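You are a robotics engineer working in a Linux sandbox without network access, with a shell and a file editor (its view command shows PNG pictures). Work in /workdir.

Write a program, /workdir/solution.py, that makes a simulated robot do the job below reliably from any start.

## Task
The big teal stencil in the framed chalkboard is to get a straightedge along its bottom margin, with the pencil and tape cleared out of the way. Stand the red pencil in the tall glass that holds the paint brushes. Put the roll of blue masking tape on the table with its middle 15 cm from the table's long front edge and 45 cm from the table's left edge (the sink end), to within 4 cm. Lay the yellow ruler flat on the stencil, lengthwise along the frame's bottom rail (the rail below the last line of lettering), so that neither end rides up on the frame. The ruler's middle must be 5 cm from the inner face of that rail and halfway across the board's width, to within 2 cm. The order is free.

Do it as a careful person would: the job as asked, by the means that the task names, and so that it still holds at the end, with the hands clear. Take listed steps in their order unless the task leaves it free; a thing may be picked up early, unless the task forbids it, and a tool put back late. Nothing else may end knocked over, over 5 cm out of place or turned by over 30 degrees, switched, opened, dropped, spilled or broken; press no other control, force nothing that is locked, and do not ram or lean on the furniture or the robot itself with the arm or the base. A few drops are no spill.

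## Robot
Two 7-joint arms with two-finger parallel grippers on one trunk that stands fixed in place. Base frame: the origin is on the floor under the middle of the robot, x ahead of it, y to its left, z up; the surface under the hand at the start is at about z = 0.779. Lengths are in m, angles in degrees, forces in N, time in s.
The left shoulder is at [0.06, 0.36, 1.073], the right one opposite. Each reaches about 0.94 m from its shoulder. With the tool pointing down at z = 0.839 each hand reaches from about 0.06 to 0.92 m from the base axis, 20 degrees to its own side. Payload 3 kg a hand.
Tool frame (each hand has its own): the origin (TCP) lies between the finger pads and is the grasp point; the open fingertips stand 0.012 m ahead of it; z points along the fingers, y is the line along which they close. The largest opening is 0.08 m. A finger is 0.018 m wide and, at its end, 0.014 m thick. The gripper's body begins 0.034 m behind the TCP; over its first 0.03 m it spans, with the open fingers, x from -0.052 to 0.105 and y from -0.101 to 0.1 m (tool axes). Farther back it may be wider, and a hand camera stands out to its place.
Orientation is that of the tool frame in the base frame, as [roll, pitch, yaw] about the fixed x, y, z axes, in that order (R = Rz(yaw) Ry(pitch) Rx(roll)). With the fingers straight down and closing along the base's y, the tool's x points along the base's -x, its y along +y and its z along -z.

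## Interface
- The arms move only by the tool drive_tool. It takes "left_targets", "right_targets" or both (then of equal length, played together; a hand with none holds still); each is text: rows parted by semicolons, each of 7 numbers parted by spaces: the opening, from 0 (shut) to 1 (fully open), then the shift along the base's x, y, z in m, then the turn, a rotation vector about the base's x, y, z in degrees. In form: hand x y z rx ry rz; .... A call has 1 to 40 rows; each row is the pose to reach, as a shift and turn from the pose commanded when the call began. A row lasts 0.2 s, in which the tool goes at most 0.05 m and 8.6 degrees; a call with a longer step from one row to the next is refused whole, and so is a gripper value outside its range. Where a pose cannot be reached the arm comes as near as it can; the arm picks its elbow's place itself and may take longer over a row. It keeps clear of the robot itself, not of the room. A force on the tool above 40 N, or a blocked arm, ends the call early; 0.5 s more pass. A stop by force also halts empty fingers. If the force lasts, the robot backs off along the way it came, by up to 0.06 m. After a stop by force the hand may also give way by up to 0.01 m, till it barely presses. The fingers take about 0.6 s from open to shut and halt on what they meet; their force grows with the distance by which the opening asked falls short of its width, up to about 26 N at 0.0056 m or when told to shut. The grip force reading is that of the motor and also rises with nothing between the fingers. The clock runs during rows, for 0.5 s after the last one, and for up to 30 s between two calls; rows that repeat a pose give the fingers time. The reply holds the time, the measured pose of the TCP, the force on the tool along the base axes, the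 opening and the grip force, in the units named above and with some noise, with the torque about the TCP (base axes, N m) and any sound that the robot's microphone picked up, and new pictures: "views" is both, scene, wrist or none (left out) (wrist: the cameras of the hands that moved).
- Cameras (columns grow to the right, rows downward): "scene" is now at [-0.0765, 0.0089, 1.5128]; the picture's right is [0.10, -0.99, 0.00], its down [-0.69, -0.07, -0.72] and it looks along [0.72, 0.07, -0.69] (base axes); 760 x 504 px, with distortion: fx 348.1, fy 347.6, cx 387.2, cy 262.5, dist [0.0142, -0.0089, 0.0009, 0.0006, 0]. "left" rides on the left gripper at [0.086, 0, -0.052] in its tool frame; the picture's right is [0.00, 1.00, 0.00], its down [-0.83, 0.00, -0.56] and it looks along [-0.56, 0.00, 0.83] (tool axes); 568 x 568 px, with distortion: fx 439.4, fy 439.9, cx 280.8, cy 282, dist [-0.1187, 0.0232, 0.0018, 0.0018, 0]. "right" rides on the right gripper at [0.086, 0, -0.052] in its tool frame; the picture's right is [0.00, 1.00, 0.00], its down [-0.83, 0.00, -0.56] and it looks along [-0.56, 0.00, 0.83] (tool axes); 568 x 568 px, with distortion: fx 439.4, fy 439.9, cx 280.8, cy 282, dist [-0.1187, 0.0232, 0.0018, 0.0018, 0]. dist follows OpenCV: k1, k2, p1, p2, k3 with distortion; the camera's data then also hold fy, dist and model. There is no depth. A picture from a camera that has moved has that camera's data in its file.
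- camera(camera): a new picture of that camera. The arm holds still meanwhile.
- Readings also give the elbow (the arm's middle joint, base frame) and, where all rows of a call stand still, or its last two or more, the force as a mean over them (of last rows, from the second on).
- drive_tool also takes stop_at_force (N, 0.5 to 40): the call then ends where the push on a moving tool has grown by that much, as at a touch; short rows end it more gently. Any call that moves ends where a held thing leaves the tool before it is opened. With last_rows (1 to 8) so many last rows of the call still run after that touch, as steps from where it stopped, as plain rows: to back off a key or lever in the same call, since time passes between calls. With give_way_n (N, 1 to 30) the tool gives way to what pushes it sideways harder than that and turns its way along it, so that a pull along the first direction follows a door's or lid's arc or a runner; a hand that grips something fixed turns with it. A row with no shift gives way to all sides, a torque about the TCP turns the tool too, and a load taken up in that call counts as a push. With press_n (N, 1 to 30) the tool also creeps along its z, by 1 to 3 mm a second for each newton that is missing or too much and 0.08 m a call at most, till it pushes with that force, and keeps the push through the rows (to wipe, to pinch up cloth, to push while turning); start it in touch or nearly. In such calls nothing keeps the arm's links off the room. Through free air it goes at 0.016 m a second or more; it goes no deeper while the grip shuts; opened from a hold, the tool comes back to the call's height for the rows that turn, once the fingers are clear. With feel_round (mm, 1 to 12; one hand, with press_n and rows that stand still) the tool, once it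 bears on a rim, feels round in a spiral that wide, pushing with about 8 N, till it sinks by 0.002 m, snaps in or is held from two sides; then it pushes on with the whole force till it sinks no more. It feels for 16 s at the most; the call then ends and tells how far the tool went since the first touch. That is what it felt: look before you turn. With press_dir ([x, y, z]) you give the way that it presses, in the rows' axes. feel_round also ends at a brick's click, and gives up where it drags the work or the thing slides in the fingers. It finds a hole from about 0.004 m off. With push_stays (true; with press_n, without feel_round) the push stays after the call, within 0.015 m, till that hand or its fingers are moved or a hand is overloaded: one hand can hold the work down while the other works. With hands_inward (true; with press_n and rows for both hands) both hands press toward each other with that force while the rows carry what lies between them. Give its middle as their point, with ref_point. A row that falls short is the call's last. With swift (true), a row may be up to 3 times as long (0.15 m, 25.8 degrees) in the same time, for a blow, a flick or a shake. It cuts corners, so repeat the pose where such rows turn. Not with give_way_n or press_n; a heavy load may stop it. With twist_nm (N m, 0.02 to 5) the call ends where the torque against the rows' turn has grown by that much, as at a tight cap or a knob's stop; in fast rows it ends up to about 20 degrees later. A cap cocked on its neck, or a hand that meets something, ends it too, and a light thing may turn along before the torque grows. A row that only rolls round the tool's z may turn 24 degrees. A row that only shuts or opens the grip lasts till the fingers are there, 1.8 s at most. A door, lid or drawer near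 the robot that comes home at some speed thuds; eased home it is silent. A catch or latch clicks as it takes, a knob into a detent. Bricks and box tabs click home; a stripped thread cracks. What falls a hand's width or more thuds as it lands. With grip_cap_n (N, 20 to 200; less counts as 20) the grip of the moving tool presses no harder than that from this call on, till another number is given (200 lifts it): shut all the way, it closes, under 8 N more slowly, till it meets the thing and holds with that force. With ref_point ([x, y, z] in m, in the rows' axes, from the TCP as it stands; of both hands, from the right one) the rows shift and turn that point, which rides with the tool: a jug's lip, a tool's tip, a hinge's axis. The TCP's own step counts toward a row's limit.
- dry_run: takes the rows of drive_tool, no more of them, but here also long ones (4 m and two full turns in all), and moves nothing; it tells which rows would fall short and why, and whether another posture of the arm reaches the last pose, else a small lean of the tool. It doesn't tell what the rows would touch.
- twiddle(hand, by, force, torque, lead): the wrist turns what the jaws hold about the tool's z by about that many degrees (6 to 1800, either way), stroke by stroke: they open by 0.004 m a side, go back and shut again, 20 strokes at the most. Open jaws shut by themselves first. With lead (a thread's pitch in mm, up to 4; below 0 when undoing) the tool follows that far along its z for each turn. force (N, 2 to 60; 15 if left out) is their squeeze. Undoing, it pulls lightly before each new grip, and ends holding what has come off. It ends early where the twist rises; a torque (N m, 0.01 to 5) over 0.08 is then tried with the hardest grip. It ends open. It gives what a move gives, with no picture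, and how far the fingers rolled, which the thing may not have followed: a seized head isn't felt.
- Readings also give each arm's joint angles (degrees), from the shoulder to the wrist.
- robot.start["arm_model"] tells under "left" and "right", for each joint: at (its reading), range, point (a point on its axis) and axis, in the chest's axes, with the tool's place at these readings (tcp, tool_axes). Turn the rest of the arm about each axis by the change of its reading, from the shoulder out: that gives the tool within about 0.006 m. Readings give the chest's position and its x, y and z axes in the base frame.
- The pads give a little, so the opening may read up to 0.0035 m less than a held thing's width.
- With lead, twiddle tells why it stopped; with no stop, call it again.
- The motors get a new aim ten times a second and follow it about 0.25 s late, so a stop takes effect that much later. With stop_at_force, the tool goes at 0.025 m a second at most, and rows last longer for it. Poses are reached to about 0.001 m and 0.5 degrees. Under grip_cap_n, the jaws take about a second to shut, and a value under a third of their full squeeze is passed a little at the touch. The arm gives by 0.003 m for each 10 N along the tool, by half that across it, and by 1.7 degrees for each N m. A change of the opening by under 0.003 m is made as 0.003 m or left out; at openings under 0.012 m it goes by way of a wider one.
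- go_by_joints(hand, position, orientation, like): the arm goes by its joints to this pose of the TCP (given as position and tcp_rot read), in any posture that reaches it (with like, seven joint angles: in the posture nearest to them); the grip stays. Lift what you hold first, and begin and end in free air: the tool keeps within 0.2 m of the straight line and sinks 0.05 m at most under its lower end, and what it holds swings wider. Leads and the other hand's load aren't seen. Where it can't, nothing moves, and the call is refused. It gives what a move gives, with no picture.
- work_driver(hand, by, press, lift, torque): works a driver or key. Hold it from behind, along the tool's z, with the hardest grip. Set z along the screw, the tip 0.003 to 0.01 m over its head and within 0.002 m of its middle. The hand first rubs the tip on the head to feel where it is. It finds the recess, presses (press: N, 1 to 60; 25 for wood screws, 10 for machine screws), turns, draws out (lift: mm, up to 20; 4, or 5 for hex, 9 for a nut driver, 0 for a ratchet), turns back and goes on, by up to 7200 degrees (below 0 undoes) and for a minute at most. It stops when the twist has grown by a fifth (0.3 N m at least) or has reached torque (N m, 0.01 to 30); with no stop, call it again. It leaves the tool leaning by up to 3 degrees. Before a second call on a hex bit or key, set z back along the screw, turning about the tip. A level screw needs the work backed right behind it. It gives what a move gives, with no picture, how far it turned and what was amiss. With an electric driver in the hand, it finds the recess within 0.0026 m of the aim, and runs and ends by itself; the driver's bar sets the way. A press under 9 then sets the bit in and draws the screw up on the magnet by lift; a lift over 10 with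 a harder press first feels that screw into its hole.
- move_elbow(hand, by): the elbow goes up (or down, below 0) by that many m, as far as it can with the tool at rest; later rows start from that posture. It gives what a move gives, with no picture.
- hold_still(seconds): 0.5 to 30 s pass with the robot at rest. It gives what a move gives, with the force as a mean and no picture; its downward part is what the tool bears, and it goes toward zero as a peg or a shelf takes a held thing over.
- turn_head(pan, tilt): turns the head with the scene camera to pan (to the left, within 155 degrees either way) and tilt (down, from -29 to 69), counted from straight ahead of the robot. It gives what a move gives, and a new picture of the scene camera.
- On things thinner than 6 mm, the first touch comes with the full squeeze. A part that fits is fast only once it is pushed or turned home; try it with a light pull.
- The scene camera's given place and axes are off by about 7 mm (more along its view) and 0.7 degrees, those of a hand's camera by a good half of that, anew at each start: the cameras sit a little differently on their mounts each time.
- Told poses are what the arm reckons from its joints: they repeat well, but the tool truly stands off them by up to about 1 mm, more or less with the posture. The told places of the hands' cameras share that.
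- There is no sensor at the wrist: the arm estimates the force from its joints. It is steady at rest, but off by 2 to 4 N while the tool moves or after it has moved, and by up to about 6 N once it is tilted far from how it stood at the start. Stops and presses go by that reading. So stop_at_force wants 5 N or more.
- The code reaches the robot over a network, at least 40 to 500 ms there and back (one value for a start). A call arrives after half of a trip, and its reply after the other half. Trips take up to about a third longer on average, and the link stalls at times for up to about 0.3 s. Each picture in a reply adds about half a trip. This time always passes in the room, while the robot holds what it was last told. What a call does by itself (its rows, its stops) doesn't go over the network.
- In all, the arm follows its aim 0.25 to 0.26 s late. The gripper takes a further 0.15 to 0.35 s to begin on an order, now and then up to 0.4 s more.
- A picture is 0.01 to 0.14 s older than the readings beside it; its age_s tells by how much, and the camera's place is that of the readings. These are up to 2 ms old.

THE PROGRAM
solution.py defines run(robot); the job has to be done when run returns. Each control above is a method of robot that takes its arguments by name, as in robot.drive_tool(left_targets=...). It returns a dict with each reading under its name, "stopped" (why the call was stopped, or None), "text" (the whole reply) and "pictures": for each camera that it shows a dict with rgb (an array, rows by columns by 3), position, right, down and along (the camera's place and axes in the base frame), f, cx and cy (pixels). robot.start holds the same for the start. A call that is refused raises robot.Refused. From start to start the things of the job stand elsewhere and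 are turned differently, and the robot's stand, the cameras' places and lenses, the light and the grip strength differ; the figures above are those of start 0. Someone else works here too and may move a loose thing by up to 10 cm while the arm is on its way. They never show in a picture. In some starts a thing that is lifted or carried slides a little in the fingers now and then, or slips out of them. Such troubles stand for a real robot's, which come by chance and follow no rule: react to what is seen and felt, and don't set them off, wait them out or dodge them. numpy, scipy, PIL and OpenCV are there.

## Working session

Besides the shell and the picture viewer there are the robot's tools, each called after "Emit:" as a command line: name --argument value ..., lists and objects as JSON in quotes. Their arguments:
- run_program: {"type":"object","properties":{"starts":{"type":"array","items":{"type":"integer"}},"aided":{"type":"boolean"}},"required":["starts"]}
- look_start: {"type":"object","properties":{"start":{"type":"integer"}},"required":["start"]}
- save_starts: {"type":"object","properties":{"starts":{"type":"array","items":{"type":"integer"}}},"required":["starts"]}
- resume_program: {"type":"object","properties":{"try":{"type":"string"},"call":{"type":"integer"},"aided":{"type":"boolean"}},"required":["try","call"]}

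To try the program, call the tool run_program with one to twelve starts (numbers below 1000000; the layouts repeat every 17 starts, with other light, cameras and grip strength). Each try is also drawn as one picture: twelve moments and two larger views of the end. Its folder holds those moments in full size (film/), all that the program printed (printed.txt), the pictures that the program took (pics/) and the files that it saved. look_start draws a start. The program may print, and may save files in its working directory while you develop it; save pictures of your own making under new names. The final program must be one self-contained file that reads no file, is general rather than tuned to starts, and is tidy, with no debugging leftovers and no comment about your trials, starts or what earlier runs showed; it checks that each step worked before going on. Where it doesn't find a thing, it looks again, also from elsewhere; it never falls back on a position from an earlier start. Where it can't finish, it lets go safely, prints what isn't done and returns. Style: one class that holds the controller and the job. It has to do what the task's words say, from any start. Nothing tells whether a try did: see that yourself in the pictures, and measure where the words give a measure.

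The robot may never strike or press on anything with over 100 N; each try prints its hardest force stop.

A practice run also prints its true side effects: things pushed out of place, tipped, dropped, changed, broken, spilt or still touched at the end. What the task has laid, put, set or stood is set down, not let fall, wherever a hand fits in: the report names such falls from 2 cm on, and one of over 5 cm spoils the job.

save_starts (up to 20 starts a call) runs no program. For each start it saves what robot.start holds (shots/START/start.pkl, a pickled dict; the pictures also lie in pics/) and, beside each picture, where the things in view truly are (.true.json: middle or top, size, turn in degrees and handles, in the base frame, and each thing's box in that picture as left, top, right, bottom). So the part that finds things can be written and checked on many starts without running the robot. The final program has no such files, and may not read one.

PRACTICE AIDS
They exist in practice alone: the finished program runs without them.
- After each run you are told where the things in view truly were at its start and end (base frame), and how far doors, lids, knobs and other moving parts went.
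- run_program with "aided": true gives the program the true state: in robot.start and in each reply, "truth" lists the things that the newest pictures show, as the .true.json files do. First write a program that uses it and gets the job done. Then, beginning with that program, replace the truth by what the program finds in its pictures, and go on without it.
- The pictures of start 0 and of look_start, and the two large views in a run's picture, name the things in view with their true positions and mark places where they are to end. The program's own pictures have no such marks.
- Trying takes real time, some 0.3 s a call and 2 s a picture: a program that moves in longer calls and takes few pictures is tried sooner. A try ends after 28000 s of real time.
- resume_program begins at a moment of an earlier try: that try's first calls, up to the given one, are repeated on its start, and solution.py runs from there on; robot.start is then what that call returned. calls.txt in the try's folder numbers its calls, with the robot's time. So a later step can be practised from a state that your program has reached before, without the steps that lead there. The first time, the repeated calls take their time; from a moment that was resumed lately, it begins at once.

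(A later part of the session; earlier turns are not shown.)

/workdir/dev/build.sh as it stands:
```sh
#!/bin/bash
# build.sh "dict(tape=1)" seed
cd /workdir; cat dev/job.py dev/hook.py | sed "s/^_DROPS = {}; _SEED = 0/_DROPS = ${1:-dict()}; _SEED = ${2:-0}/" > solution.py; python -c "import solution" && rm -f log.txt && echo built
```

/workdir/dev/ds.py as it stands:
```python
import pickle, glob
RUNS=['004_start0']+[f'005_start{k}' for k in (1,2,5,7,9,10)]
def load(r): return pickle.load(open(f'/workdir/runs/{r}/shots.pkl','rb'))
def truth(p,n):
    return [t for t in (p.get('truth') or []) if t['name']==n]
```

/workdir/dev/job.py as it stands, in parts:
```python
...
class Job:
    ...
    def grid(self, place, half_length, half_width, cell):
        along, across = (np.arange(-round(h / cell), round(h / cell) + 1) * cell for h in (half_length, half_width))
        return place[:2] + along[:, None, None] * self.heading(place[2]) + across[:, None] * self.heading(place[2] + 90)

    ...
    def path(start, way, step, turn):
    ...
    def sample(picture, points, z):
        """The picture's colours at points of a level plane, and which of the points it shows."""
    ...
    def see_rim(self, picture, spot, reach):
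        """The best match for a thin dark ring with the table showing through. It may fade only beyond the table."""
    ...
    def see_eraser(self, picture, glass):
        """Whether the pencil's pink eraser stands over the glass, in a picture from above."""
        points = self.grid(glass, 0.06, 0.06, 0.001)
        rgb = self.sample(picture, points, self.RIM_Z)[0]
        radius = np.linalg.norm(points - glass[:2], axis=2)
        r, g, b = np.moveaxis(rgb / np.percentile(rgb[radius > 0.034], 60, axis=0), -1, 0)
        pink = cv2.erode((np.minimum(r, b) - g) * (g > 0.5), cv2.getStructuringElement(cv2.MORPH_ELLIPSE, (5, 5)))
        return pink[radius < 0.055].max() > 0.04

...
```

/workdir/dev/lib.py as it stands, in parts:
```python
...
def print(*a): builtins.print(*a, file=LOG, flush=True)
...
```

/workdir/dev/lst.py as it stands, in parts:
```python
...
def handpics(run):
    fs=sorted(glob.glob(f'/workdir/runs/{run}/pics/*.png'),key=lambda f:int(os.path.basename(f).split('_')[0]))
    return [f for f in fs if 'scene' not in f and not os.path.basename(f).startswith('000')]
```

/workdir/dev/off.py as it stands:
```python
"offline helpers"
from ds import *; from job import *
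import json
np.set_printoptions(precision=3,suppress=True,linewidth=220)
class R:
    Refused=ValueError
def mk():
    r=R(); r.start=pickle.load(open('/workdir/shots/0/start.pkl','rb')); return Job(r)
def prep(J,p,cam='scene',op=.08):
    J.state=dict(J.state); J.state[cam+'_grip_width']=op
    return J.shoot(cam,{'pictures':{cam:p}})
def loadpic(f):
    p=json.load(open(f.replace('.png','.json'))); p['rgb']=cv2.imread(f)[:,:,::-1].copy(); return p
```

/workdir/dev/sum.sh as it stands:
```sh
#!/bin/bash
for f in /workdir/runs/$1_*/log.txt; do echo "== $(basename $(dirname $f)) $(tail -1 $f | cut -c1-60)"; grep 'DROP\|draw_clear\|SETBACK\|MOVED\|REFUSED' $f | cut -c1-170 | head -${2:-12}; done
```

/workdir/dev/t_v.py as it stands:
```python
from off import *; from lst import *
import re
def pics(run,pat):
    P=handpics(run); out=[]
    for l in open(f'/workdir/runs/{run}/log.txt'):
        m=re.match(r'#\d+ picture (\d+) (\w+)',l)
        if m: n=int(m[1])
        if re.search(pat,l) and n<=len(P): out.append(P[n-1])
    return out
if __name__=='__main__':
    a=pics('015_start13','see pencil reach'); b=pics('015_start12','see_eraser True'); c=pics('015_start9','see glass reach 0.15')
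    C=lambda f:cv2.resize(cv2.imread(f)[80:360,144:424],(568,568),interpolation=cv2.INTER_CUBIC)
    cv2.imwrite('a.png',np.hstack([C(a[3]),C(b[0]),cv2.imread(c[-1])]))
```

View /workdir/runs/018_start100/film.png

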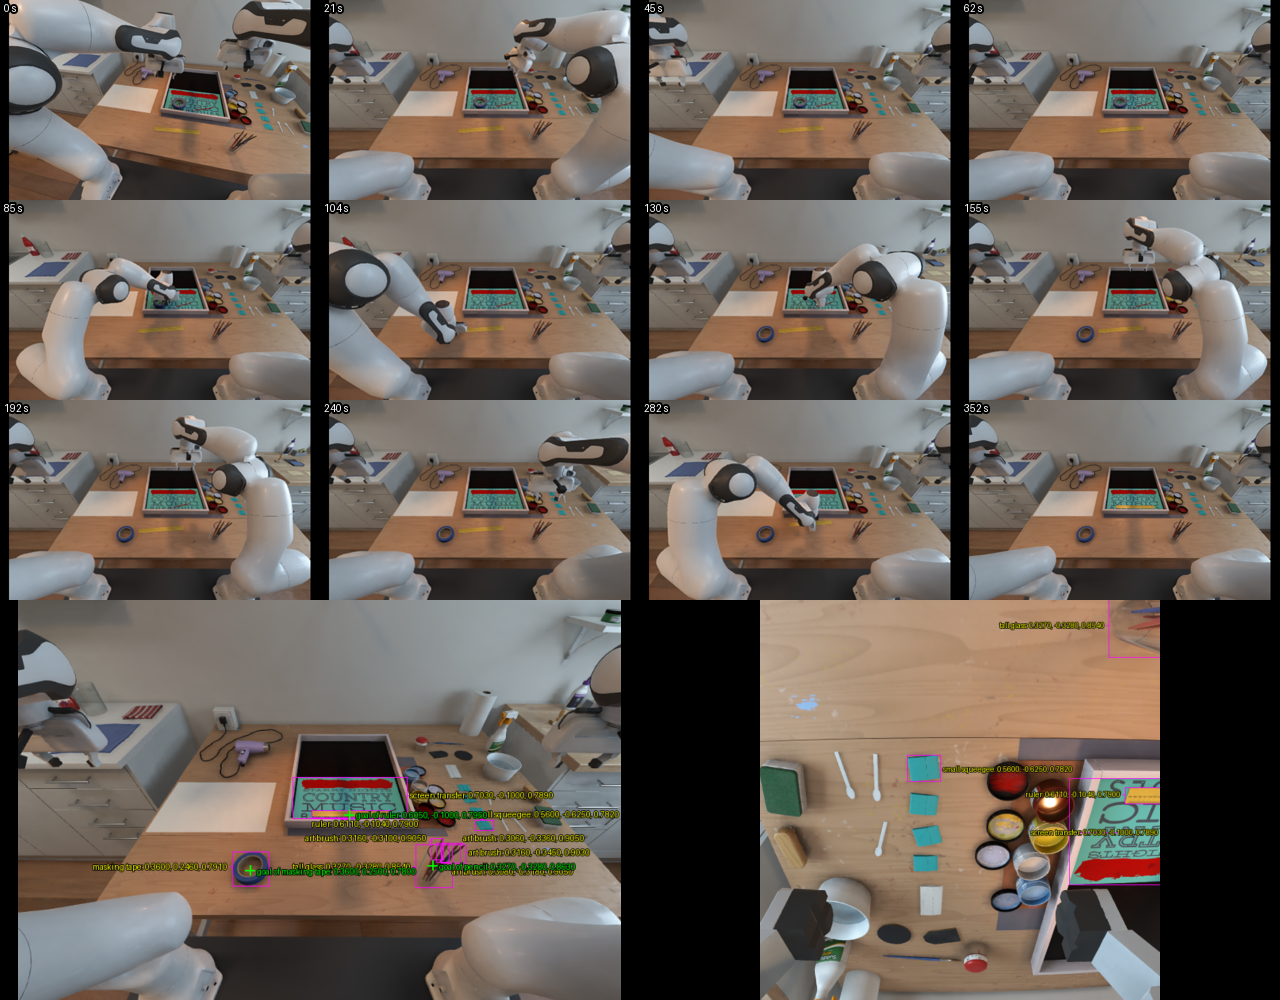

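```bash
cd /workdir/runs; python - <<'EOF'
import cv2,numpy as np
C=lambda f:cv2.resize(cv2.imread(f)[120:300,194:374],(450,450),interpolation=cv2.INTER_CUBIC)
s=cv2.imread('018_start100/film/11_352s.png'); print(s.shape)
h=s.shape[0]/504
S=cv2.resize(s[int(280*h):int(380*h),int(480*h):int(580*h)],(450,450),interpolation=cv2.INTER_CUBIC)
cv2.imwrite('../dev/a.png',np.hstack([C('018_start100/pics/248_right.png'),S,C('018_start101/pics/089_right.png'),C('018_start101/pics/130_right.png')]))
EOF
cd ../dev; python - <<'EOF'
from off import *
import inspect,textwrap,glob
J=mk(); exec(textwrap.dedent(inspect.getsource(Job.see_eraser)).replace(' > 0.04\n','\n'))
J.corner=np.array([.26,.7,0])
for f in ('089','130'):
    p=prep(J,loadpic(f'/workdir/runs/018_start101/pics/{f}_right.png'),'right'); s,g=J.see_rim(p,np.array([.434,-.498]),.05); print(s,g,see_eraser(J,p,g))
EOF
```

```text
(400, 640, 3)
2.0891125 [ 0.431 -0.496  0.   ] 0.011571169
2.0280504 [ 0.432 -0.496  0.   ] 0.035939395
```

View /workdir/dev/a.png

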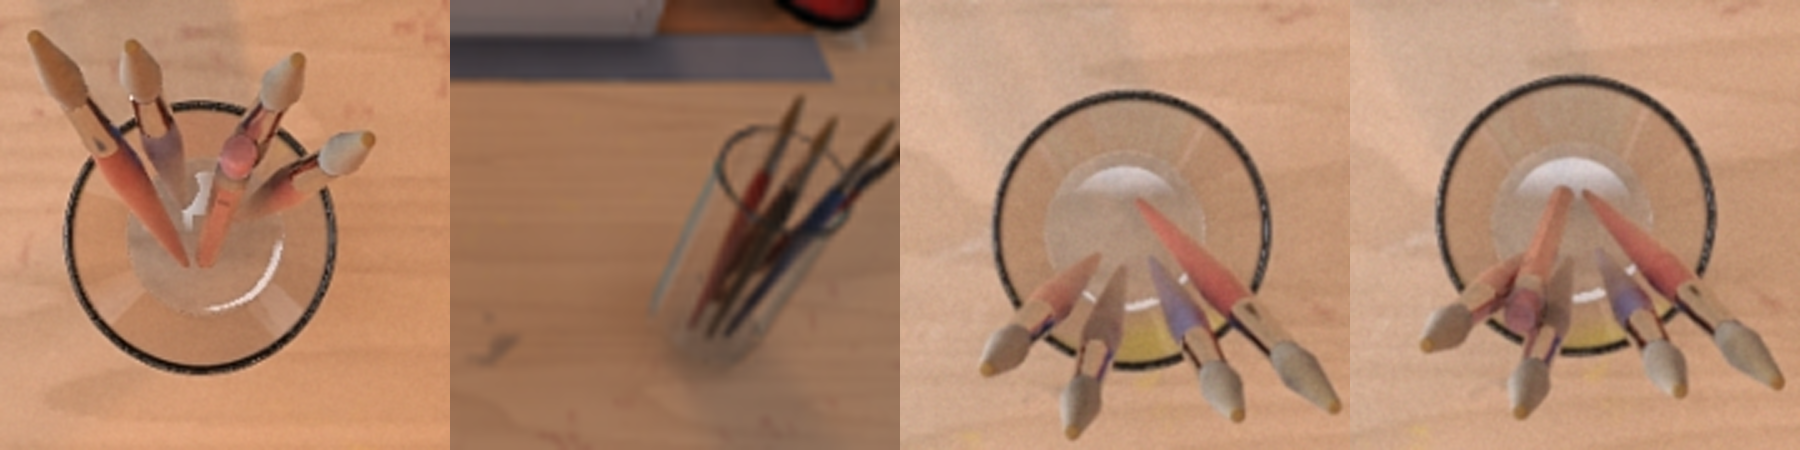

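```bash
cd /workdir/dev; cat > t_er3.py <<'EOF'
from off import *; from lst import *
import glob,os,re
J=mk(); D=[]
if not os.path.exists('er3.pkl'):
    Pos,Neg=pickle.load(open('er.pkl','rb'))
    L=[(1,p[1],p[3]) for p in Pos]+[(0,p[1],p[3]) for p in Neg]
    for d in sorted(glob.glob('/workdir/runs/018_*')):
        run=os.path.basename(d); R=[f for f in handpics(run) if 'right' in f]
        L+=[(0,run,R[3])]+([(1,run,R[-1])] if run!='018_start101' else [(1,run,d+'/pics/130_right.png')])
    J.corner=np.array([0,.7,0])
    for y,run,f in L:
        p=prep(J,loadpic(f),'right'); spot=(p['position']+p['axes'][2]*.22)[:2]; s,g=J.see_rim(p,spot,.06)
        if s<.6: print('skip',y,f,s); continue
        pts=J.grid(g,.06,.06,.001); D.append((y,run,f,J.sample(p,pts,J.RIM_Z)[0]))
    pickle.dump(D,open('er3.pkl','wb'))
D=pickle.load(open('er3.pkl','rb')); radius=np.linalg.norm(J.grid(np.zeros(3),.06,.06,.001),axis=2)
def ev(name,fn,k=5):
    S=[]
    for y,run,f,rgb in D:
        r,g,b=np.moveaxis(rgb/np.percentile(rgb[radius>.034],60,axis=0),-1,0)
        m=cv2.erode(np.float32(fn(r,g,b)),cv2.getStructuringElement(cv2.MORPH_ELLIPSE,(k,k))); S.append((y,float(m[radius<.055].max())))
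    P=sorted(s for y,s in S if y); N=sorted((s for y,s in S if not y),reverse=True)
    print(name,k,len(P),np.array(P[:5]),len(N),np.array(N[:5]))
for k in (5,7):
    ev('old',lambda r,g,b:(np.minimum(r,b)-g)*(g>.5),k)
    ev('nogate',lambda r,g,b:(np.minimum(r,b)-g),k)
    ev('g.35',lambda r,g,b:(np.minimum(r,b)-g)*(g>.35),k)
    ev('rel',lambda r,g,b:(np.minimum(r,b)-g)/(g+.2)*(g>.35),k)
    ev('rel2',lambda r,g,b:np.minimum(r-g,1.3*(b-g))/(g+.3)*(g>.35),k)
    ev('rel3',lambda r,g,b:np.minimum(1.3*(r-g),(b-g))/(g+.3)*(g>.35),k)
EOF
python t_er3.py
```

```text
skip 0 /workdir/runs/018_start106/pics/058_right.png 0.32794866
old 5 96 [0.059 0.06  0.064 0.07  0.078] 59 [0.048 0.041 0.041 0.04  0.037]
nogate 5 96 [0.059 0.064 0.074 0.079 0.08 ] 59 [0.058 0.051 0.051 0.048 0.041]
g.35 5 96 [0.059 0.06  0.064 0.079 0.08 ] 59 [0.058 0.051 0.051 0.048 0.041]
rel 5 96 [0.068 0.069 0.071 0.071 0.076] 59 [0.079 0.071 0.069 0.059 0.055]
rel2 5 96 [0.073 0.076 0.079 0.08  0.08 ] 59 [0.091 0.081 0.079 0.068 0.063]
rel3 5 96 [0.062 0.065 0.066 0.073 0.076] 59 [0.07  0.062 0.061 0.052 0.048]
old 7 96 [0.    0.001 0.008 0.013 0.014] 59 [0.019 0.019 0.017 0.017 0.016]
nogate 7 96 [0.033 0.04  0.042 0.045 0.045] 59 [0.053 0.046 0.046 0.031 0.03 ]
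g.35 7 96 [0.031 0.032 0.033 0.04  0.042] 59 [0.053 0.046 0.046 0.031 0.03 ]
rel 7 96 [0.036 0.037 0.039 0.041 0.041] 59 [0.07  0.061 0.057 0.039 0.037]
rel2 7 96 [0.033 0.041 0.044 0.045 0.047] 59 [0.079 0.07  0.066 0.044 0.043]
rel3 7 96 [0.034 0.036 0.041 0.043 0.048] 59 [0.063 0.054 0.051 0.034 0.033]
```

```bash
cd /workdir/dev; python - <<'EOF'
s=open('job.py').read()
a='cv2.erode((np.minimum(r, b) - g) * (g > 0.5), cv2'
assert s.count(a)==1
open('job.py','w').write(s.replace(a,'cv2.erode(np.minimum(r, b) - g, cv2'))
EOF
./build.sh
```

```text
built
```

Emit:
run_program --starts '[108,112,113,114,115,116,124,141,158,175,192,209]' --aided true

```text
start 108: the program ran to its end; ended at 264 s after 186 calls; force stops 0; side effects: none; picture: runs/019_start108/film.png
truly, at the start (base frame, m): pencil middle [0.681, -0.12, 0.792], turned -70.0 degrees; tall glass middle [0.44, -0.402, 0.854], turned -165.0 degrees; masking tape middle [0.7, 0.07, 0.801], turned -90.0 degrees; wooden table leaf top [0.41, -0.08, 0.779], turned -90.0 degrees; ruler middle [0.425, 0.0, 0.78], turned -85.0 degrees; screen transfer middle [0.753, -0.05, 0.789], its own corners [[0.606, 0.178, 0.789], [0.606, -0.279, 0.789], [0.9, -0.279, 0.789], [0.9, 0.178, 0.789]], 99% lying open; art brush middle [0.457, -0.413, 0.903], turned -71.0 degrees; art brush middle [0.448, -0.422, 0.905], turned -68.0 degrees; art brush middle [0.422, -0.413, 0.905], turned -147.0 degrees; art brush middle [0.431, -0.422, 0.905], turned -116.0 degrees; red paste jar middle [0.664, -0.353, 0.802], turned 5.0 degrees
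truly, at the end (base frame, m): pencil middle [0.444, -0.384, 0.879], turned -109.0 degrees; tall glass middle [0.44, -0.402, 0.854], turned -165.0 degrees; masking tape middle [0.411, 0.301, 0.791], turned -93.0 degrees; wooden table leaf top [0.41, -0.08, 0.779], turned -90.0 degrees; ruler middle [0.66, -0.052, 0.79], turned -91.0 degrees; screen transfer middle [0.753, -0.05, 0.789], its own corners [[0.606, 0.178, 0.789], [0.606, -0.279, 0.789], [0.9, -0.279, 0.789], [0.9, 0.178, 0.789]], 99% lying open; art brush middle [0.431, -0.422, 0.905], turned -116.0 degrees; art brush middle [0.448, -0.422, 0.905], turned -68.0 degrees; art brush middle [0.422, -0.413, 0.905], turned -147.0 degrees; art brush middle [0.457, -0.413, 0.903], turned -71.0 degrees

start 112: the program ran to its end; ended at 286 s after 166 calls; force stops 0; side effects: none; picture: runs/019_start112/film.png
truly, at the start (base frame, m): pencil middle [0.731, -0.17, 0.792], turned -70.0 degrees; tall glass middle [0.368, -0.315, 0.854], turned -81.0 degrees; masking tape middle [0.75, 0.02, 0.801], turned -90.0 degrees; wooden table leaf top [0.46, -0.13, 0.779], turned -90.0 degrees; ruler middle [0.525, -0.061, 0.78], turned -85.0 degrees; screen transfer middle [0.803, -0.1, 0.789], its own corners [[0.656, 0.129, 0.789], [0.656, -0.328, 0.789], [0.95, -0.328, 0.789], [0.95, 0.129, 0.789]], 99% lying open; art brush middle [0.386, -0.326, 0.905], turned -32.0 degrees; art brush middle [0.389, -0.309, 0.905], turned 16.0 degrees; art brush middle [0.377, -0.334, 0.905], turned -63.0 degrees; art brush middle [0.38, -0.299, 0.903], turned 13.0 degrees; red paste jar middle [0.714, -0.403, 0.802], turned 5.0 degrees; red paste lid middle [0.683, -0.481, 0.788], turned -90.0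 degrees; yellow paste jar middle [0.788, -0.398, 0.802], turned 5.0 degrees; yellow paste lid middle [0.781, -0.477, 0.788], turned -90.0 degrees
truly, at the end (base frame, m): pencil middle [0.377, -0.316, 0.876], turned 178.0 degrees; tall glass middle [0.368, -0.315, 0.854], turned -81.0 degrees; masking tape middle [0.462, 0.248, 0.791], turned -90.0 degrees; wooden table leaf top [0.46, -0.13, 0.779], turned -90.0 degrees; ruler middle [0.709, -0.101, 0.79], turned -90.0 degrees; screen transfer middle [0.803, -0.1, 0.789], its own corners [[0.656, 0.129, 0.789], [0.656, -0.328, 0.789], [0.95, -0.328, 0.789], [0.95, 0.129, 0.789]], 99% lying open; art brush middle [0.377, -0.334, 0.905], turned -63.0 degrees; art brush middle [0.386, -0.326, 0.905], turned -32.0 degrees; art brush middle [0.389, -0.307, 0.905], turned 27.0 degrees; art brush middle [0.38, -0.299, 0.903], turned 13.0 degrees

start 113: the program ran to its end; ended at 306 s after 200 calls; force stops 0; side effects: none; picture: runs/019_start113/film.png
truly, at the start (base frame, m): pencil middle [0.681, -0.17, 0.792], turned -70.0 degrees; tall glass middle [0.482, -0.442, 0.854], turned -169.0 degrees; masking tape middle [0.7, 0.02, 0.801], turned -90.0 degrees; wooden table leaf top [0.41, -0.13, 0.779], turned -90.0 degrees; ruler middle [0.308, -0.197, 0.78], turned -85.0 degrees; screen transfer middle [0.753, -0.1, 0.789], its own corners [[0.606, 0.128, 0.789], [0.606, -0.329, 0.789], [0.9, -0.329, 0.789], [0.9, 0.128, 0.789]], 99% lying open; art brush middle [0.498, -0.454, 0.903], turned -74.0 degrees; art brush middle [0.464, -0.452, 0.905], turned -150.0 degrees; art brush middle [0.489, -0.463, 0.905], turned -71.0 degrees; art brush middle [0.472, -0.461, 0.905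], turned -119.0 degrees; red paste jar middle [0.664, -0.403, 0.802], turned 5.0 degrees; red paste lid middle [0.633, -0.481, 0.788], turned -90.0 degrees
truly, at the end (base frame, m): pencil middle [0.482, -0.452, 0.876], turned 85.0 degrees; tall glass middle [0.482, -0.442, 0.854], turned -169.0 degrees; masking tape middle [0.417, 0.248, 0.791], turned -91.0 degrees; wooden table leaf top [0.41, -0.13, 0.779], turned -90.0 degrees; ruler middle [0.661, -0.101, 0.79], turned -90.0 degrees; screen transfer middle [0.753, -0.1, 0.789], its own corners [[0.606, 0.128, 0.789], [0.606, -0.329, 0.789], [0.9, -0.329, 0.789], [0.9, 0.128, 0.789]], 99% lying open; art brush middle [0.472, -0.461, 0.905], turned -119.0 degrees; art brush middle [0.464, -0.452, 0.905], turned -151.0 degrees; art brush middle [0.491, -0.463, 0.905], turned -61.0 degrees; art brush middle [0.498, -0.454, 0.903], turned -74.0 degrees

start 114: the program ran to its end; ended at 325 s after 213 calls; force stops 0; side effects: none; picture: runs/019_start114/film.png
truly, at the start (base frame, m): pencil middle [0.681, -0.12, 0.792], turned -70.0 degrees; tall glass middle [0.448, -0.348, 0.854], turned 21.0 degrees; masking tape middle [0.7, 0.07, 0.801], turned -90.0 degrees; wooden table leaf top [0.41, -0.08, 0.779], turned -90.0 degrees; ruler middle [0.299, -0.146, 0.78], turned -85.0 degrees; screen transfer middle [0.753, -0.05, 0.789], its own corners [[0.606, 0.179, 0.789], [0.606, -0.278, 0.789], [0.9, -0.278, 0.789], [0.9, 0.179, 0.789]], 99% lying open; art brush middle [0.464, -0.335, 0.905], turned 39.0 degrees; art brush middle [0.455, -0.328, 0.905], turned 70.0 degrees; art brush middle [0.438, -0.329, 0.905], turned 118.0 degrees; art brush middle [0.43, -0.339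, 0.903], turned 115.0 degrees; red paste jar middle [0.664, -0.353, 0.802], turned 5.0 degrees; yellow paste jar middle [0.738, -0.348, 0.802], turned 5.0 degrees; red paste lid middle [0.633, -0.431, 0.788], turned -90.0 degrees; yellow paste lid middle [0.731, -0.427, 0.788], turned -90.0 degrees
truly, at the end (base frame, m): pencil middle [0.451, -0.365, 0.878], turned 100.0 degrees; tall glass middle [0.448, -0.348, 0.854], turned 21.0 degrees; masking tape middle [0.405, 0.298, 0.791], turned -92.0 degrees; wooden table leaf top [0.41, -0.08, 0.779], turned -90.0 degrees; ruler middle [0.661, -0.05, 0.79], turned -90.0 degrees; screen transfer middle [0.753, -0.05, 0.789], its own corners [[0.606, 0.179, 0.789], [0.606, -0.278, 0.789], [0.9, -0.278, 0.789], [0.9, 0.179, 0.789]], 99% lying open; art brush middle [0.43, -0.339, 0.903], turned 115.0 degrees; art brush middle [0.437, -0.329, 0.905], turned 118.0 degrees; art brush middle [0.464, -0.335, 0.905], turned 39.0 degrees; art brush middle [0.455, -0.328, 0.905], turned 70.0 degrees

start 115: the program ran to its end; ended at 293 s after 174 calls; force stops 0; side effects: none; picture: runs/019_start115/film.png
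truly, at the start (base frame, m): pencil middle [0.681, -0.12, 0.792], turned -70.0 degrees; tall glass middle [0.492, -0.301, 0.854], turned 166.0 degrees; masking tape middle [0.7, 0.07, 0.801], turned -90.0 degrees; wooden table leaf top [0.41, -0.08, 0.779], turned -90.0 degrees; ruler middle [0.293, 0.068, 0.78], turned -85.0 degrees; screen transfer middle [0.753, -0.05, 0.789], its own corners [[0.606, 0.178, 0.789], [0.606, -0.279, 0.789], [0.9, -0.279, 0.789], [0.9, 0.178, 0.789]], 99% lying open; art brush middle [0.501, -0.319, 0.903], turned -100.0 degrees; art brush middle [0.489, -0.323, 0.905], turned -97.0 degrees; art brush middle [0.474, -0.314, 0.905], turned -145.0 degrees; art brush middle [0.471, -0.302, 0.905], turned -176.0 degrees; red paste jar middle [0.664, -0.353, 0.802], turned 5.0 degrees
truly, at the end (base frame, m): pencil middle [0.498, -0.282, 0.879], turned -103.0 degrees; tall glass middle [0.492, -0.301, 0.854], turned 166.0 degrees; masking tape middle [0.411, 0.298, 0.791], turned -90.0 degrees; wooden table leaf top [0.41, -0.08, 0.779], turned -90.0 degrees; ruler middle [0.66, -0.051, 0.79], turned -90.0 degrees; screen transfer middle [0.753, -0.05, 0.789], its own corners [[0.606, 0.178, 0.789], [0.606, -0.279, 0.789], [0.9, -0.279, 0.789], [0.9, 0.178, 0.789]], 99% lying open; art brush middle [0.489, -0.323, 0.905], turned -97.0 degrees; art brush middle [0.474, -0.314, 0.905], turned -145.0 degrees; art brush middle [0.501, -0.319, 0.903], turned -100.0 degrees; art brush middle [0.471, -0.302, 0.905], turned -176.0 degrees

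start 116: the program ran to its end; ended at 256 s after 150 calls; force stops 0; side effects: none; picture: runs/019_start116/film.png
truly, at the start (base frame, m): pencil middle [0.681, -0.12, 0.792], turned -70.0 degrees; tall glass middle [0.429, -0.362, 0.854], turned -11.0 degrees; masking tape middle [0.7, 0.07, 0.801], turned -90.0 degrees; wooden table leaf top [0.41, -0.08, 0.779], turned -90.0 degrees; ruler middle [0.482, 0.06, 0.78], turned -85.0 degrees; screen transfer middle [0.753, -0.05, 0.789], its own corners [[0.606, 0.178, 0.789], [0.606, -0.279, 0.789], [0.9, -0.279, 0.789], [0.9, 0.178, 0.789]], 99% lying open; art brush middle [0.446, -0.348, 0.905], turned 39.0 degrees; art brush middle [0.43, -0.34, 0.905], turned 87.0 degrees; art brush middle [0.45, -0.36, 0.905], turned 7.0 degrees; art brush middle [0.418, -0.345, 0.903], turned 83.0 degrees
truly, at the end (base frame, m): pencil middle [0.422, -0.381, 0.879], turned 79.0 degrees; tall glass middle [0.429, -0.362, 0.854], turned -11.0 degrees; masking tape middle [0.41, 0.299, 0.791], turned -91.0 degrees; wooden table leaf top [0.41, -0.08, 0.779], turned -90.0 degrees; ruler middle [0.66, -0.051, 0.79], turned -90.0 degrees; screen transfer middle [0.753, -0.05, 0.789], its own corners [[0.606, 0.178, 0.789], [0.606, -0.279, 0.789], [0.9, -0.279, 0.789], [0.9, 0.178, 0.789]], 99% lying open; art brush middle [0.45, -0.36, 0.905], turned 7.0 degrees; art brush middle [0.446, -0.348, 0.905], turned 39.0 degrees; art brush middle [0.418, -0.345, 0.903], turned 83.0 degrees; art brush middle [0.43, -0.34, 0.905], turned 87.0 degrees

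start 124: the program ran to its end; ended at 259 s after 174 calls; force stops 0; side effects: none; picture: runs/019_start124/film.png
truly, at the start (base frame, m): pencil middle [0.631, -0.12, 0.792], turned -70.0 degrees; tall glass middle [0.247, -0.082, 0.854], turned -120.0 degrees; masking tape middle [0.65, 0.07, 0.801], turned -90.0 degrees; ruler middle [0.469, 0.145, 0.78], turned -85.0 degrees; screen transfer middle [0.703, -0.05, 0.789], its own corners [[0.556, 0.178, 0.789], [0.556, -0.279, 0.789], [0.85, -0.279, 0.789], [0.85, 0.178, 0.789]], 99% lying open
truly, at the end (base frame, m): pencil middle [0.254, -0.088, 0.876], turned 135.0 degrees; tall glass middle [0.247, -0.082, 0.854], turned -120.0 degrees; masking tape middle [0.367, 0.299, 0.791], turned -86.0 degrees; ruler middle [0.608, -0.053, 0.79], turned -90.0 degrees; screen transfer middle [0.703, -0.05, 0.789], its own corners [[0.556, 0.178, 0.789], [0.556, -0.279, 0.789], [0.85, -0.279, 0.789], [0.85, 0.178, 0.789]], 99% lying open; small squeegee middle [0.56, -0.575, 0.782], turned 94.0 degrees

start 141: the program ran to its end; ended at 223 s after 153 calls; force stops 0; side effects: none; picture: runs/019_start141/film.png
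truly, at the start (base frame, m): pencil middle [0.631, -0.12, 0.792], turned -70.0 degrees; tall glass middle [0.247, -0.082, 0.854], turned -120.0 degrees; masking tape middle [0.65, 0.07, 0.801], turned -90.0 degrees; ruler middle [0.469, 0.145, 0.78], turned -85.0 degrees; screen transfer middle [0.703, -0.05, 0.789], its own corners [[0.556, 0.178, 0.789], [0.556, -0.279, 0.789], [0.85, -0.279, 0.789], [0.85, 0.178, 0.789]], 99% lying open; hardboard panel middle [0.743, -0.114, 0.781], turned -90.0 degrees
truly, at the end (base frame, m): pencil middle [0.235, -0.067, 0.879], turned -59.0 degrees; tall glass middle [0.247, -0.082, 0.854], turned -120.0 degrees; masking tape middle [0.367, 0.299, 0.791], turned -89.0 degrees; ruler middle [0.613, -0.049, 0.79], turned -90.0 degrees; screen transfer middle [0.703, -0.05, 0.789], its own corners [[0.556, 0.178, 0.789], [0.556, -0.279, 0.789], [0.85, -0.279, 0.789], [0.85, 0.178, 0.789]], 99% lying open; small squeegee middle [0.56, -0.575, 0.782], turned 94.0 degrees

start 158: the program ran to its end; ended at 247 s after 151 calls; force stops 0; side effects: none; picture: runs/019_start158/film.png
truly, at the start (base frame, m): pencil middle [0.631, -0.12, 0.792], turned -70.0 degrees; tall glass middle [0.247, -0.082, 0.854], turned -120.0 degrees; masking tape middle [0.65, 0.07, 0.801], turned -90.0 degrees; ruler middle [0.469, 0.145, 0.78], turned -85.0 degrees; screen transfer middle [0.703, -0.05, 0.789], its own corners [[0.556, 0.178, 0.789], [0.556, -0.279, 0.789], [0.85, -0.279, 0.789], [0.85, 0.178, 0.789]], 99% lying open; art brush middle [0.267, -0.09, 0.905], turned -22.0 degrees; art brush middle [0.254, -0.102, 0.905], turned -71.0 degrees; art brush middle [0.266, -0.078, 0.903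], turned -26.0 degrees; art brush middle [0.242, -0.103, 0.905], turned -102.0 degrees
truly, at the end (base frame, m): pencil middle [0.229, -0.074, 0.879], turned -32.0 degrees; tall glass middle [0.247, -0.082, 0.854], turned -120.0 degrees; masking tape middle [0.367, 0.3, 0.791], turned -91.0 degrees; ruler middle [0.609, -0.051, 0.79], turned -90.0 degrees; screen transfer middle [0.703, -0.05, 0.789], its own corners [[0.556, 0.178, 0.789], [0.556, -0.279, 0.789], [0.85, -0.279, 0.789], [0.85, 0.178, 0.789]], 99% lying open; small squeegee middle [0.56, -0.575, 0.782], turned 94.0 degrees

start 175: the program ran to its end; ended at 244 s after 150 calls; force stops 0; side effects: none; picture: runs/019_start175/film.png
truly, at the start (base frame, m): pencil middle [0.631, -0.12, 0.792], turned -70.0 degrees; tall glass middle [0.247, -0.082, 0.854], turned -120.0 degrees; masking tape middle [0.65, 0.07, 0.801], turned -90.0 degrees; wooden table leaf top [0.36, -0.08, 0.779], turned -90.0 degrees; ruler middle [0.469, 0.145, 0.78], turned -85.0 degrees; screen transfer middle [0.703, -0.05, 0.789], its own corners [[0.556, 0.178, 0.789], [0.556, -0.279, 0.789], [0.85, -0.279, 0.789], [0.85, 0.178, 0.789]], 99% lying open; art brush middle [0.267, -0.09, 0.905], turned -22.0 degrees; art brush middle [0.254, -0.102, 0.905], turned -71.0 degrees; art brush middle [0.266, -0.078, 0.903], turned -26.0 degrees; art brush middle [0.242, -0.103, 0.905], turned -102.0 degrees
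truly, at the end (base frame, m): pencil middle [0.254, -0.072, 0.876], turned -177.0 degrees; tall glass middle [0.247, -0.082, 0.854], turned -120.0 degrees; masking tape middle [0.369, 0.302, 0.791], turned -90.0 degrees; ruler middle [0.612, -0.051, 0.79], turned -89.0 degrees; screen transfer middle [0.703, -0.05, 0.789], its own corners [[0.556, 0.178, 0.789], [0.556, -0.279, 0.789], [0.85, -0.279, 0.789], [0.85, 0.178, 0.789]], 99% lying open; small squeegee middle [0.56, -0.575, 0.782], turned 94.0 degrees

start 192: the program ran to its end; ended at 232 s after 148 calls; force stops 0; side effects: none; picture: runs/019_start192/film.png
truly, at the start (base frame, m): pencil middle [0.631, -0.12, 0.792], turned -70.0 degrees; tall glass middle [0.247, -0.082, 0.854], turned -120.0 degrees; masking tape middle [0.65, 0.07, 0.801], turned -90.0 degrees; ruler middle [0.469, 0.145, 0.78], turned -85.0 degrees; screen transfer middle [0.703, -0.05, 0.789], its own corners [[0.556, 0.178, 0.789], [0.556, -0.279, 0.789], [0.85, -0.279, 0.789], [0.85, 0.178, 0.789]], 99% lying open; red paste jar middle [0.614, -0.353, 0.802], turned 5.0 degrees; yellow paste jar middle [0.688, -0.348, 0.802], turned 5.0 degrees; hardboard panel middle [0.743, -0.114, 0.781], turned -90.0 degrees; art brush middle [0.267, -0.09, 0.905], turned -22.0 degrees; craft mat middle [0.771, -0.113, 0.779], turned -90.0 degrees; art brush middle [0.266, -0.078, 0.903], turned -26.0 degrees; white paste jar middle [0.761, -0.37, 0.802], turned 5.0 degrees; art brush middle [0.254, -0.102, 0.905], turned -71.0 degrees; red paste lid middle [0.583, -0.431, 0.788], turned -90.0 degrees; art brush middle [0.242, -0.103, 0.905], turned -102.0 degrees
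truly, at the end (base frame, m): pencil middle [0.237, -0.093, 0.877], turned 86.0 degrees; tall glass middle [0.247, -0.082, 0.854], turned -120.0 degrees; masking tape middle [0.368, 0.299, 0.791], turned -90.0 degrees; ruler middle [0.611, -0.051, 0.79], turned -90.0 degrees; screen transfer middle [0.703, -0.05, 0.789], its own corners [[0.556, 0.178, 0.789], [0.556, -0.279, 0.789], [0.85, -0.279, 0.789], [0.85, 0.178, 0.789]], 99% lying open; small squeegee middle [0.56, -0.575, 0.782], turned 94.0 degrees

start 209: the program ran to its end; ended at 335 s after 198 calls; force stops 0; side effects: none; picture: runs/019_start209/film.png
truly, at the start (base frame, m): pencil middle [0.631, -0.12, 0.792], turned -70.0 degrees; tall glass middle [0.247, -0.082, 0.854], turned -120.0 degrees; masking tape middle [0.65, 0.07, 0.801], turned -90.0 degrees; ruler middle [0.469, 0.145, 0.78], turned -85.0 degrees; screen transfer middle [0.703, -0.05, 0.789], its own corners [[0.556, 0.178, 0.789], [0.556, -0.279, 0.789], [0.85, -0.279, 0.789], [0.85, 0.178, 0.789]], 99% lying open
truly, at the end (base frame, m): pencil middle [0.237, -0.07, 0.878], turned -51.0 degrees; tall glass middle [0.247, -0.082, 0.854], turned -120.0 degrees; masking tape middle [0.368, 0.299, 0.791], turned -90.0 degrees; ruler middle [0.609, -0.051, 0.79], turned -90.0 degrees; screen transfer middle [0.703, -0.05, 0.789], its own corners [[0.556, 0.178, 0.789], [0.556, -0.279, 0.789], [0.85, -0.279, 0.789], [0.85, 0.178, 0.789]], 99% lying open; small squeegee middle [0.56, -0.575, 0.782], turned 94.0 degrees
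```

```bash
cd /workdir; dev/sum.sh 019 6 | grep -v "^== .*END" | head -30; grep -A4 "== 019_start108" <(dev/sum.sh 019 6); sed -n '55,112p' runs/018_start108/calls.txt | grep -v dry | awk '{printf "%s:%s:%s ", $1,$2,substr($4,1,3)}'; echo; ls runs/018_start108/pics | grep png | tr '\n' ' '; cd dev; python - <<'EOF'
from t_v import *
P=handpics('018_start108')[10:18]
cv2.imwrite('a.png',np.vstack([np.hstack([cv2.putText(cv2.resize(cv2.imread(f),(380,380)),f[-14:-4],(5,20),0,.6,(0,255,255),2) for f in P[k:k+4]]) for k in (0,4)]))
EOF
```

```text
SETBACK do_pencil RuntimeError('the pencil slipped out of the fingers') t 120.3
SETBACK do_ruler RuntimeError('the ruler slipped out of the fingers') t 202.3
   MOVED ruler [0.308, -0.197, 0.78] -> [0.341, -0.286, 0.78] -85.0 0 t 172.1
SETBACK do_ruler RuntimeError('the fingers missed the ruler') t 177.3
SETBACK do_ruler RuntimeError('the right hand fell short of its aim') t 205.5
SETBACK do_ruler RuntimeError('the right hand fell short of its aim') t 222.4
SETBACK do_ruler RuntimeError('the ruler slipped out of the fingers') t 177.8
SETBACK do_ruler RuntimeError('the ruler slipped out of the fingers') t 205.3
   MOVED ruler [0.562, -0.05, 0.781] -> [0.517, -0.05, 0.78] -88.0 0 t 235.9
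>> draw_clear ruler
SETBACK do_ruler RuntimeError('the ruler slipped out of the fingers') t 260.2
   MOVED ruler [0.293, 0.068, 0.78] -> [0.342, -0.019, 0.78] -85.0 0 t 191.4
SETBACK do_ruler RuntimeError('the fingers missed the ruler') t 197.6
   MOVED ruler [0.469, 0.145, 0.78] -> [0.463, 0.175, 0.78] -85.0 0 t 176.9
SETBACK do_pencil RuntimeError('the pencil slipped out of the fingers') t 150.1
== 019_start108 END 264.2 real 456 pictures 33
SETBACK do_pencil RuntimeError('the pencil slipped out of the fingers') t 120.3
SETBACK do_ruler RuntimeError('the ruler slipped out of the fingers') t 202.3
== 019_start112 END 285.7 real 419 pictures 28
== 019_start113 END 306.3 real 462 pictures 34
56:71.5:dri 57:73.5:dri 58:73.6:cam 59:76.4:dri 60:77.4:dri 61:78.2:dri 62:79.0:dri 63:79.8:dri 64:82.7:dri 65:84.0:dri 67:86.3:dri 68:88.1:dri 70:91.8:dri 72:95.4:dri 73:95.5:cam 75:96.7:dri 76:96.8:cam 78:98.5:dri 79:100.3:dri 80:105.3:dri 81:106.4:dri 82:107.2:dri 83:108.0:dri 84:110.9:dri 85:112.5:dri 87:115.0:dri 88:119.8:dri 89:122.4:dri 90:123.2:dri 91:124.0:dri 92:125.6:dri 93:127.0:dri 94:128.8:dri 96:130.3:dri 97:130.4:cam 99:132.1:dri 100:134.1:dri 101:134.2:cam 102:137.2:dri 103:138.2:dri 104:139.0:dri 105:139.8:dri 106:142.4:dri 107:143.4:dri 109:144.3:dri 110:146.5:dri 111:147.4:dri 112:148.2:dri 
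000_left.png 000_right.png 000_scene.png 006_scene.png 009_right.png 013_right.png 016_right.png 022_left.png 026_left.png 029_left.png 033_left.png 037_left.png 040_scene.png 044_left.png 047_scene.png 050_right.png 054_right.png 060_left.png 063_left.png 068_left.png 087_left.png 090_left.png 115_left.png 120_left.png 140_left.png 146_right.png 149_right.png 152_right.png 157_right.png 169_right.png 180_right.png 185_left.png 190_left.png 208_left.png 211_left.png 216_right.png 222_left.png 
```

View /workdir/dev/a.png

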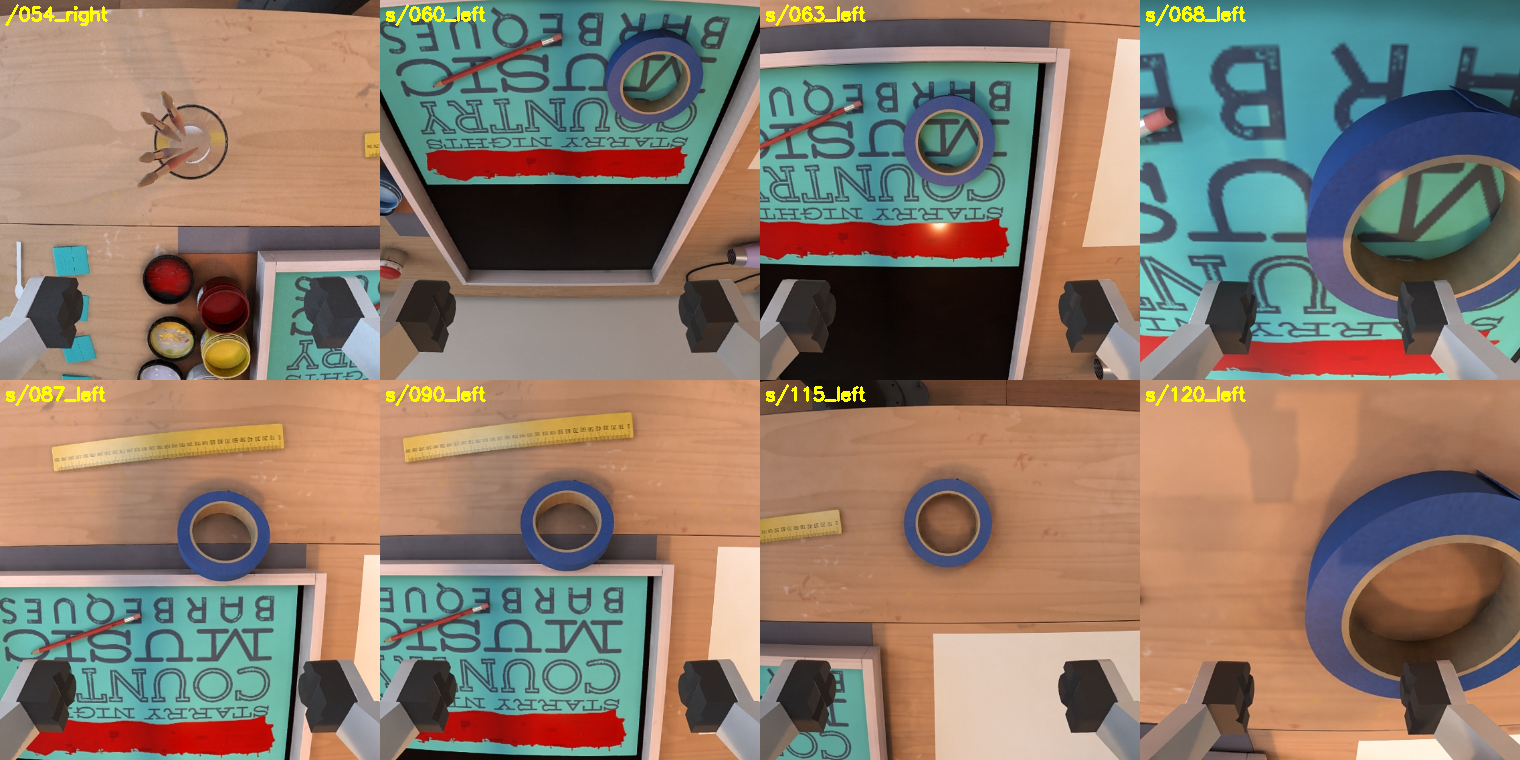

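```bash
cd /workdir; awk '/fingers missed/{f=1} f' runs/019_start113/log.txt | sed 's/F \[[^]]*\]//' | cut -c1-175 | head -70
```

```text
SETBACK do_ruler RuntimeError('the fingers missed the ruler') t 177.3
#127 180.8 r [ 0.3082 -0.1967  1.0992]   w 0.0446 [  7 -52  22 156  18  75 100] 
#129 184.1 r [ 0.4004 -0.5802  1.1891]   w 0.0797 [ 14 -36 -36 128 -20  83 -14] 
#131 189.4 l [ 0.3648 -0.1951  1.1001]   w 0.0797 [29 27 34 82  7 88 60] 
#132 picture 24 left
>> see ruler reach 0.25 sure 2.90 [  0.3417  -0.2876 -85.    ] err [ 0.7 -1.6] ang -85.0
#134 195.0 l [0.3994 0.5792 1.1877]   w 0.0797 [ -8 -30 -20 129 -10  80 -23] 
#136 197.3 r [ 0.3976 -0.2871  1.0986]   w 0.0797 [ 27 -21 -16 134   0  91  14] 
#137 picture 25 right
>> see ruler reach 0.25 sure 2.60 [  0.34    -0.2877 -84.5   ] err [-1.  -1.7] ang -85.0
>> choose_hand ('right', array([  0,   0, 180]))
#139 201.1 r [ 0.34   -0.288   1.0992]   w 0.0446 [ 45 -55 -25 156 -20  78 -61] 
#140 203.0 r [ 0.3397 -0.2879  0.8408]   w 0.0446 [ 56 -14 -53 174 -37  18 -56] 
#141 picture 26 right
>> see_close ruler reach 0 sure 3.27 [  0.34    -0.2877 -84.5   ] err [-1.  -1.7] ang -85.0
#142 205.5 r [ 0.341  -0.2878  0.8094]   w 0.0446 [ 97  -2 -90 174 -23   7 -65] 
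SETBACK do_ruler RuntimeError('the right hand fell short of its aim') t 205.5
#143 208.2 r [ 0.3397 -0.2884  1.0988]   w 0.0446 [ 54 -60 -31 156 -27  81 -54] 
#145 211.8 r [ 0.4003 -0.58    1.189 ]   w 0.0797 [ 23 -41 -42 128 -26  85  -9] 
#147 214.0 r [ 0.3961 -0.2863  1.0993]   w 0.0797 [ 37 -23 -24 134  -3  92  17] 
#148 picture 27 right
>> see ruler reach 0.25 sure 2.87 [  0.34    -0.2877 -85.    ] err [-1.  -1.7] ang -85.0
>> choose_hand ('right', array([  0,   0, 180]))
#150 217.8 r [ 0.3398 -0.2884  1.0982]   w 0.0446 [ 52 -58 -30 156 -26  80 -55] 
#151 219.8 r [ 0.34   -0.2881  0.8419]   w 0.0446 [ 60 -16 -60 173 -42  20 -53] 
#152 picture 28 right
>> see_close ruler reach 0 sure 3.30 [  0.34    -0.2877 -85.    ] err [-1.  -1.7] ang -85.0
#153 222.4 r [ 0.3407 -0.2879  0.8104]   w 0.0446 [ 93  -3 -87 174 -26   7 -64] 
SETBACK do_ruler RuntimeError('the right hand fell short of its aim') t 222.4
#154 225.1 r [ 0.3403 -0.2882  1.099 ]   w 0.0446 [ 54 -60 -32 156 -27  81 -53] 
#156 228.6 r [ 0.4002 -0.5798  1.1889]   w 0.0797 [ 24 -41 -42 128 -26  86  -8] 
#158 230.8 r [ 0.3955 -0.2866  1.099 ]   w 0.0797 [ 37 -23 -24 134  -3  91  17] 
#159 picture 29 right
>> see ruler reach 0.25 sure 2.71 [  0.34    -0.2877 -85.    ] err [-1.  -1.7] ang -85.0
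   dry: right hand would fall short: row 5, 6 (row 5: joint 4 at its end (1 is at the shoulder); short by 0.017 m and 0.0 degrees; another posture of the arm reaches th
>> choose_hand ('right', array([-0.03,  0.  ,  0.  ]))
#162 234.5 r [ 0.3379 -0.2585  1.099 ]   w 0.0446 [ 15 -49   4 156   3  72 102] 
#163 236.7 r [ 0.337  -0.2578  0.8415]   w 0.0446 [-13 -12  42 174  28  17  87] 
#164 picture 30 right
>> see_close ruler reach 0 sure 3.13 [  0.34    -0.2877 -85.    ] err [-1.  -1.7] ang -85.0
#165 239.8 r [ 0.3376 -0.2575  0.7964]   w 0.0446 [  0   4  14 172 -18   3 118] 
#166 241.7 r [ 0.3376 -0.258   0.7915] stopped in row 7 (right hand): TOUCH; the commanded pose now lies on the row's l  w 0.0448 [  8   6   7 172 -18   2 118] 
>> lower 0.7915
#167 243.2 r [ 0.3375 -0.2577  0.7915]   w 0.0329 [  8   6   7 172 -18   2 118] 
#168 244.4 r [ 0.3369 -0.2586  0.8489]   w 0.0329 [ -8 -14  37 174  26  19  88] rel [-0.0286  0.0005  0.0109] -85.0 0
#170 253.1 r [ 0.3396 -0.1127  0.848 ]   w 0.0329 [  27    0   15  161    1   20 -152] rel [-0.0283 -0.0001  0.0111] -167.0 0
#171 262.1 r [ 0.5185 -0.0725  0.8489]   w 0.0329 [ 13  21  19 129 -13  32 -28] rel [-0.0285 -0.0007  0.0109] 70.0 0
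#172 267.5 r [ 0.6601 -0.0726  0.849 ]   w 0.0329 [ 36  37 -12 101  10  43 109] rel [-0.0284 -0.0003  0.0109] -90.0 0
#173 270.0 r [ 0.6602 -0.0728  0.8094]   w 0.0329 [ 35  41 -11  99  11  40 108] rel [-0.0282 -0.0003  0.0113] -90.0 0
#174 272.7 r [ 0.6602 -0.0725  0.8014] stopped in row 10 (right hand): TOUCH; the commanded pose now lies on the row's   w 0.0329 [ 35  42 -11  99  11  40 108] rel [-0.0285 -0
>> lower 0.8014
#175 273.5 r [ 0.6603 -0.0725  0.8022]   w 0.0329 [ 35  42 -11  99  11  40 108] rel [-0.0285 -0.0004  0.0112] -90.0 0
#176 274.2 r [ 0.6602 -0.0724  0.8022]   w 0.0329 [ 35  42 -11  99  11  39 108] rel [-0.0286 -0.0004  0.0111] -90.0 0
#177 275.0 r [ 0.6602 -0.0723  0.8032]   w 0.0329 [ 35  42 -11  99  11  39 108] rel [-0.0287 -0.0004  0.0111] -90.0 0
#178 276.5 r [ 0.6602 -0.0723  0.8032]   w 0.045 [ 35  42 -11  99  11  39 108] 
#179 277.7 r [ 0.6596 -0.0731  0.8684]   w 0.045 [ 36  35 -12 100  10  46 109] 
>> do_ruler False
#180 279.4 r [ 0.6597 -0.0727  1.1   ]   w 0.045 [ 37  20 -14  87   5  73 112] 
#182 283.1 r [ 0.4002 -0.5798  1.189 ]   w 0.0799 [ 24 -41 -42 128 -26  86  -8] 
#184 287.3 l [ 0.5791 -0.1024  1.0993]   w 0.0797 [ 25  28  22  77 -11  77  48] 
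#185 picture 31 left
>> see ruler reach 0.25 sure 2.92 [  0.66    -0.1027 -89.5   ] err [-1.  -1.7] ang -90.0
>> do_ruler True
#187 290.9 l [0.4722 0.2465 1.0994]   w 0.0797 [  2  -7  11 119   6  92  11] 
#188 picture 32 left
>> see tape reach 0.25 sure 3.33 [0.4165 0.2471 0.    ] err [-0.5 -0.9] ang -91.0
>> do_tape True
#190 293.5 l [0.4003 0.5794 1.1888]   w 0.0797 [-14 -29 -16 129  -8  79 -26] 
#192 295.3 r [ 0.5373 -0.4439  1.0985]   w 0.0799 [ 37   5 -47 107   0  94 -11] 
#193 picture 33 right
```

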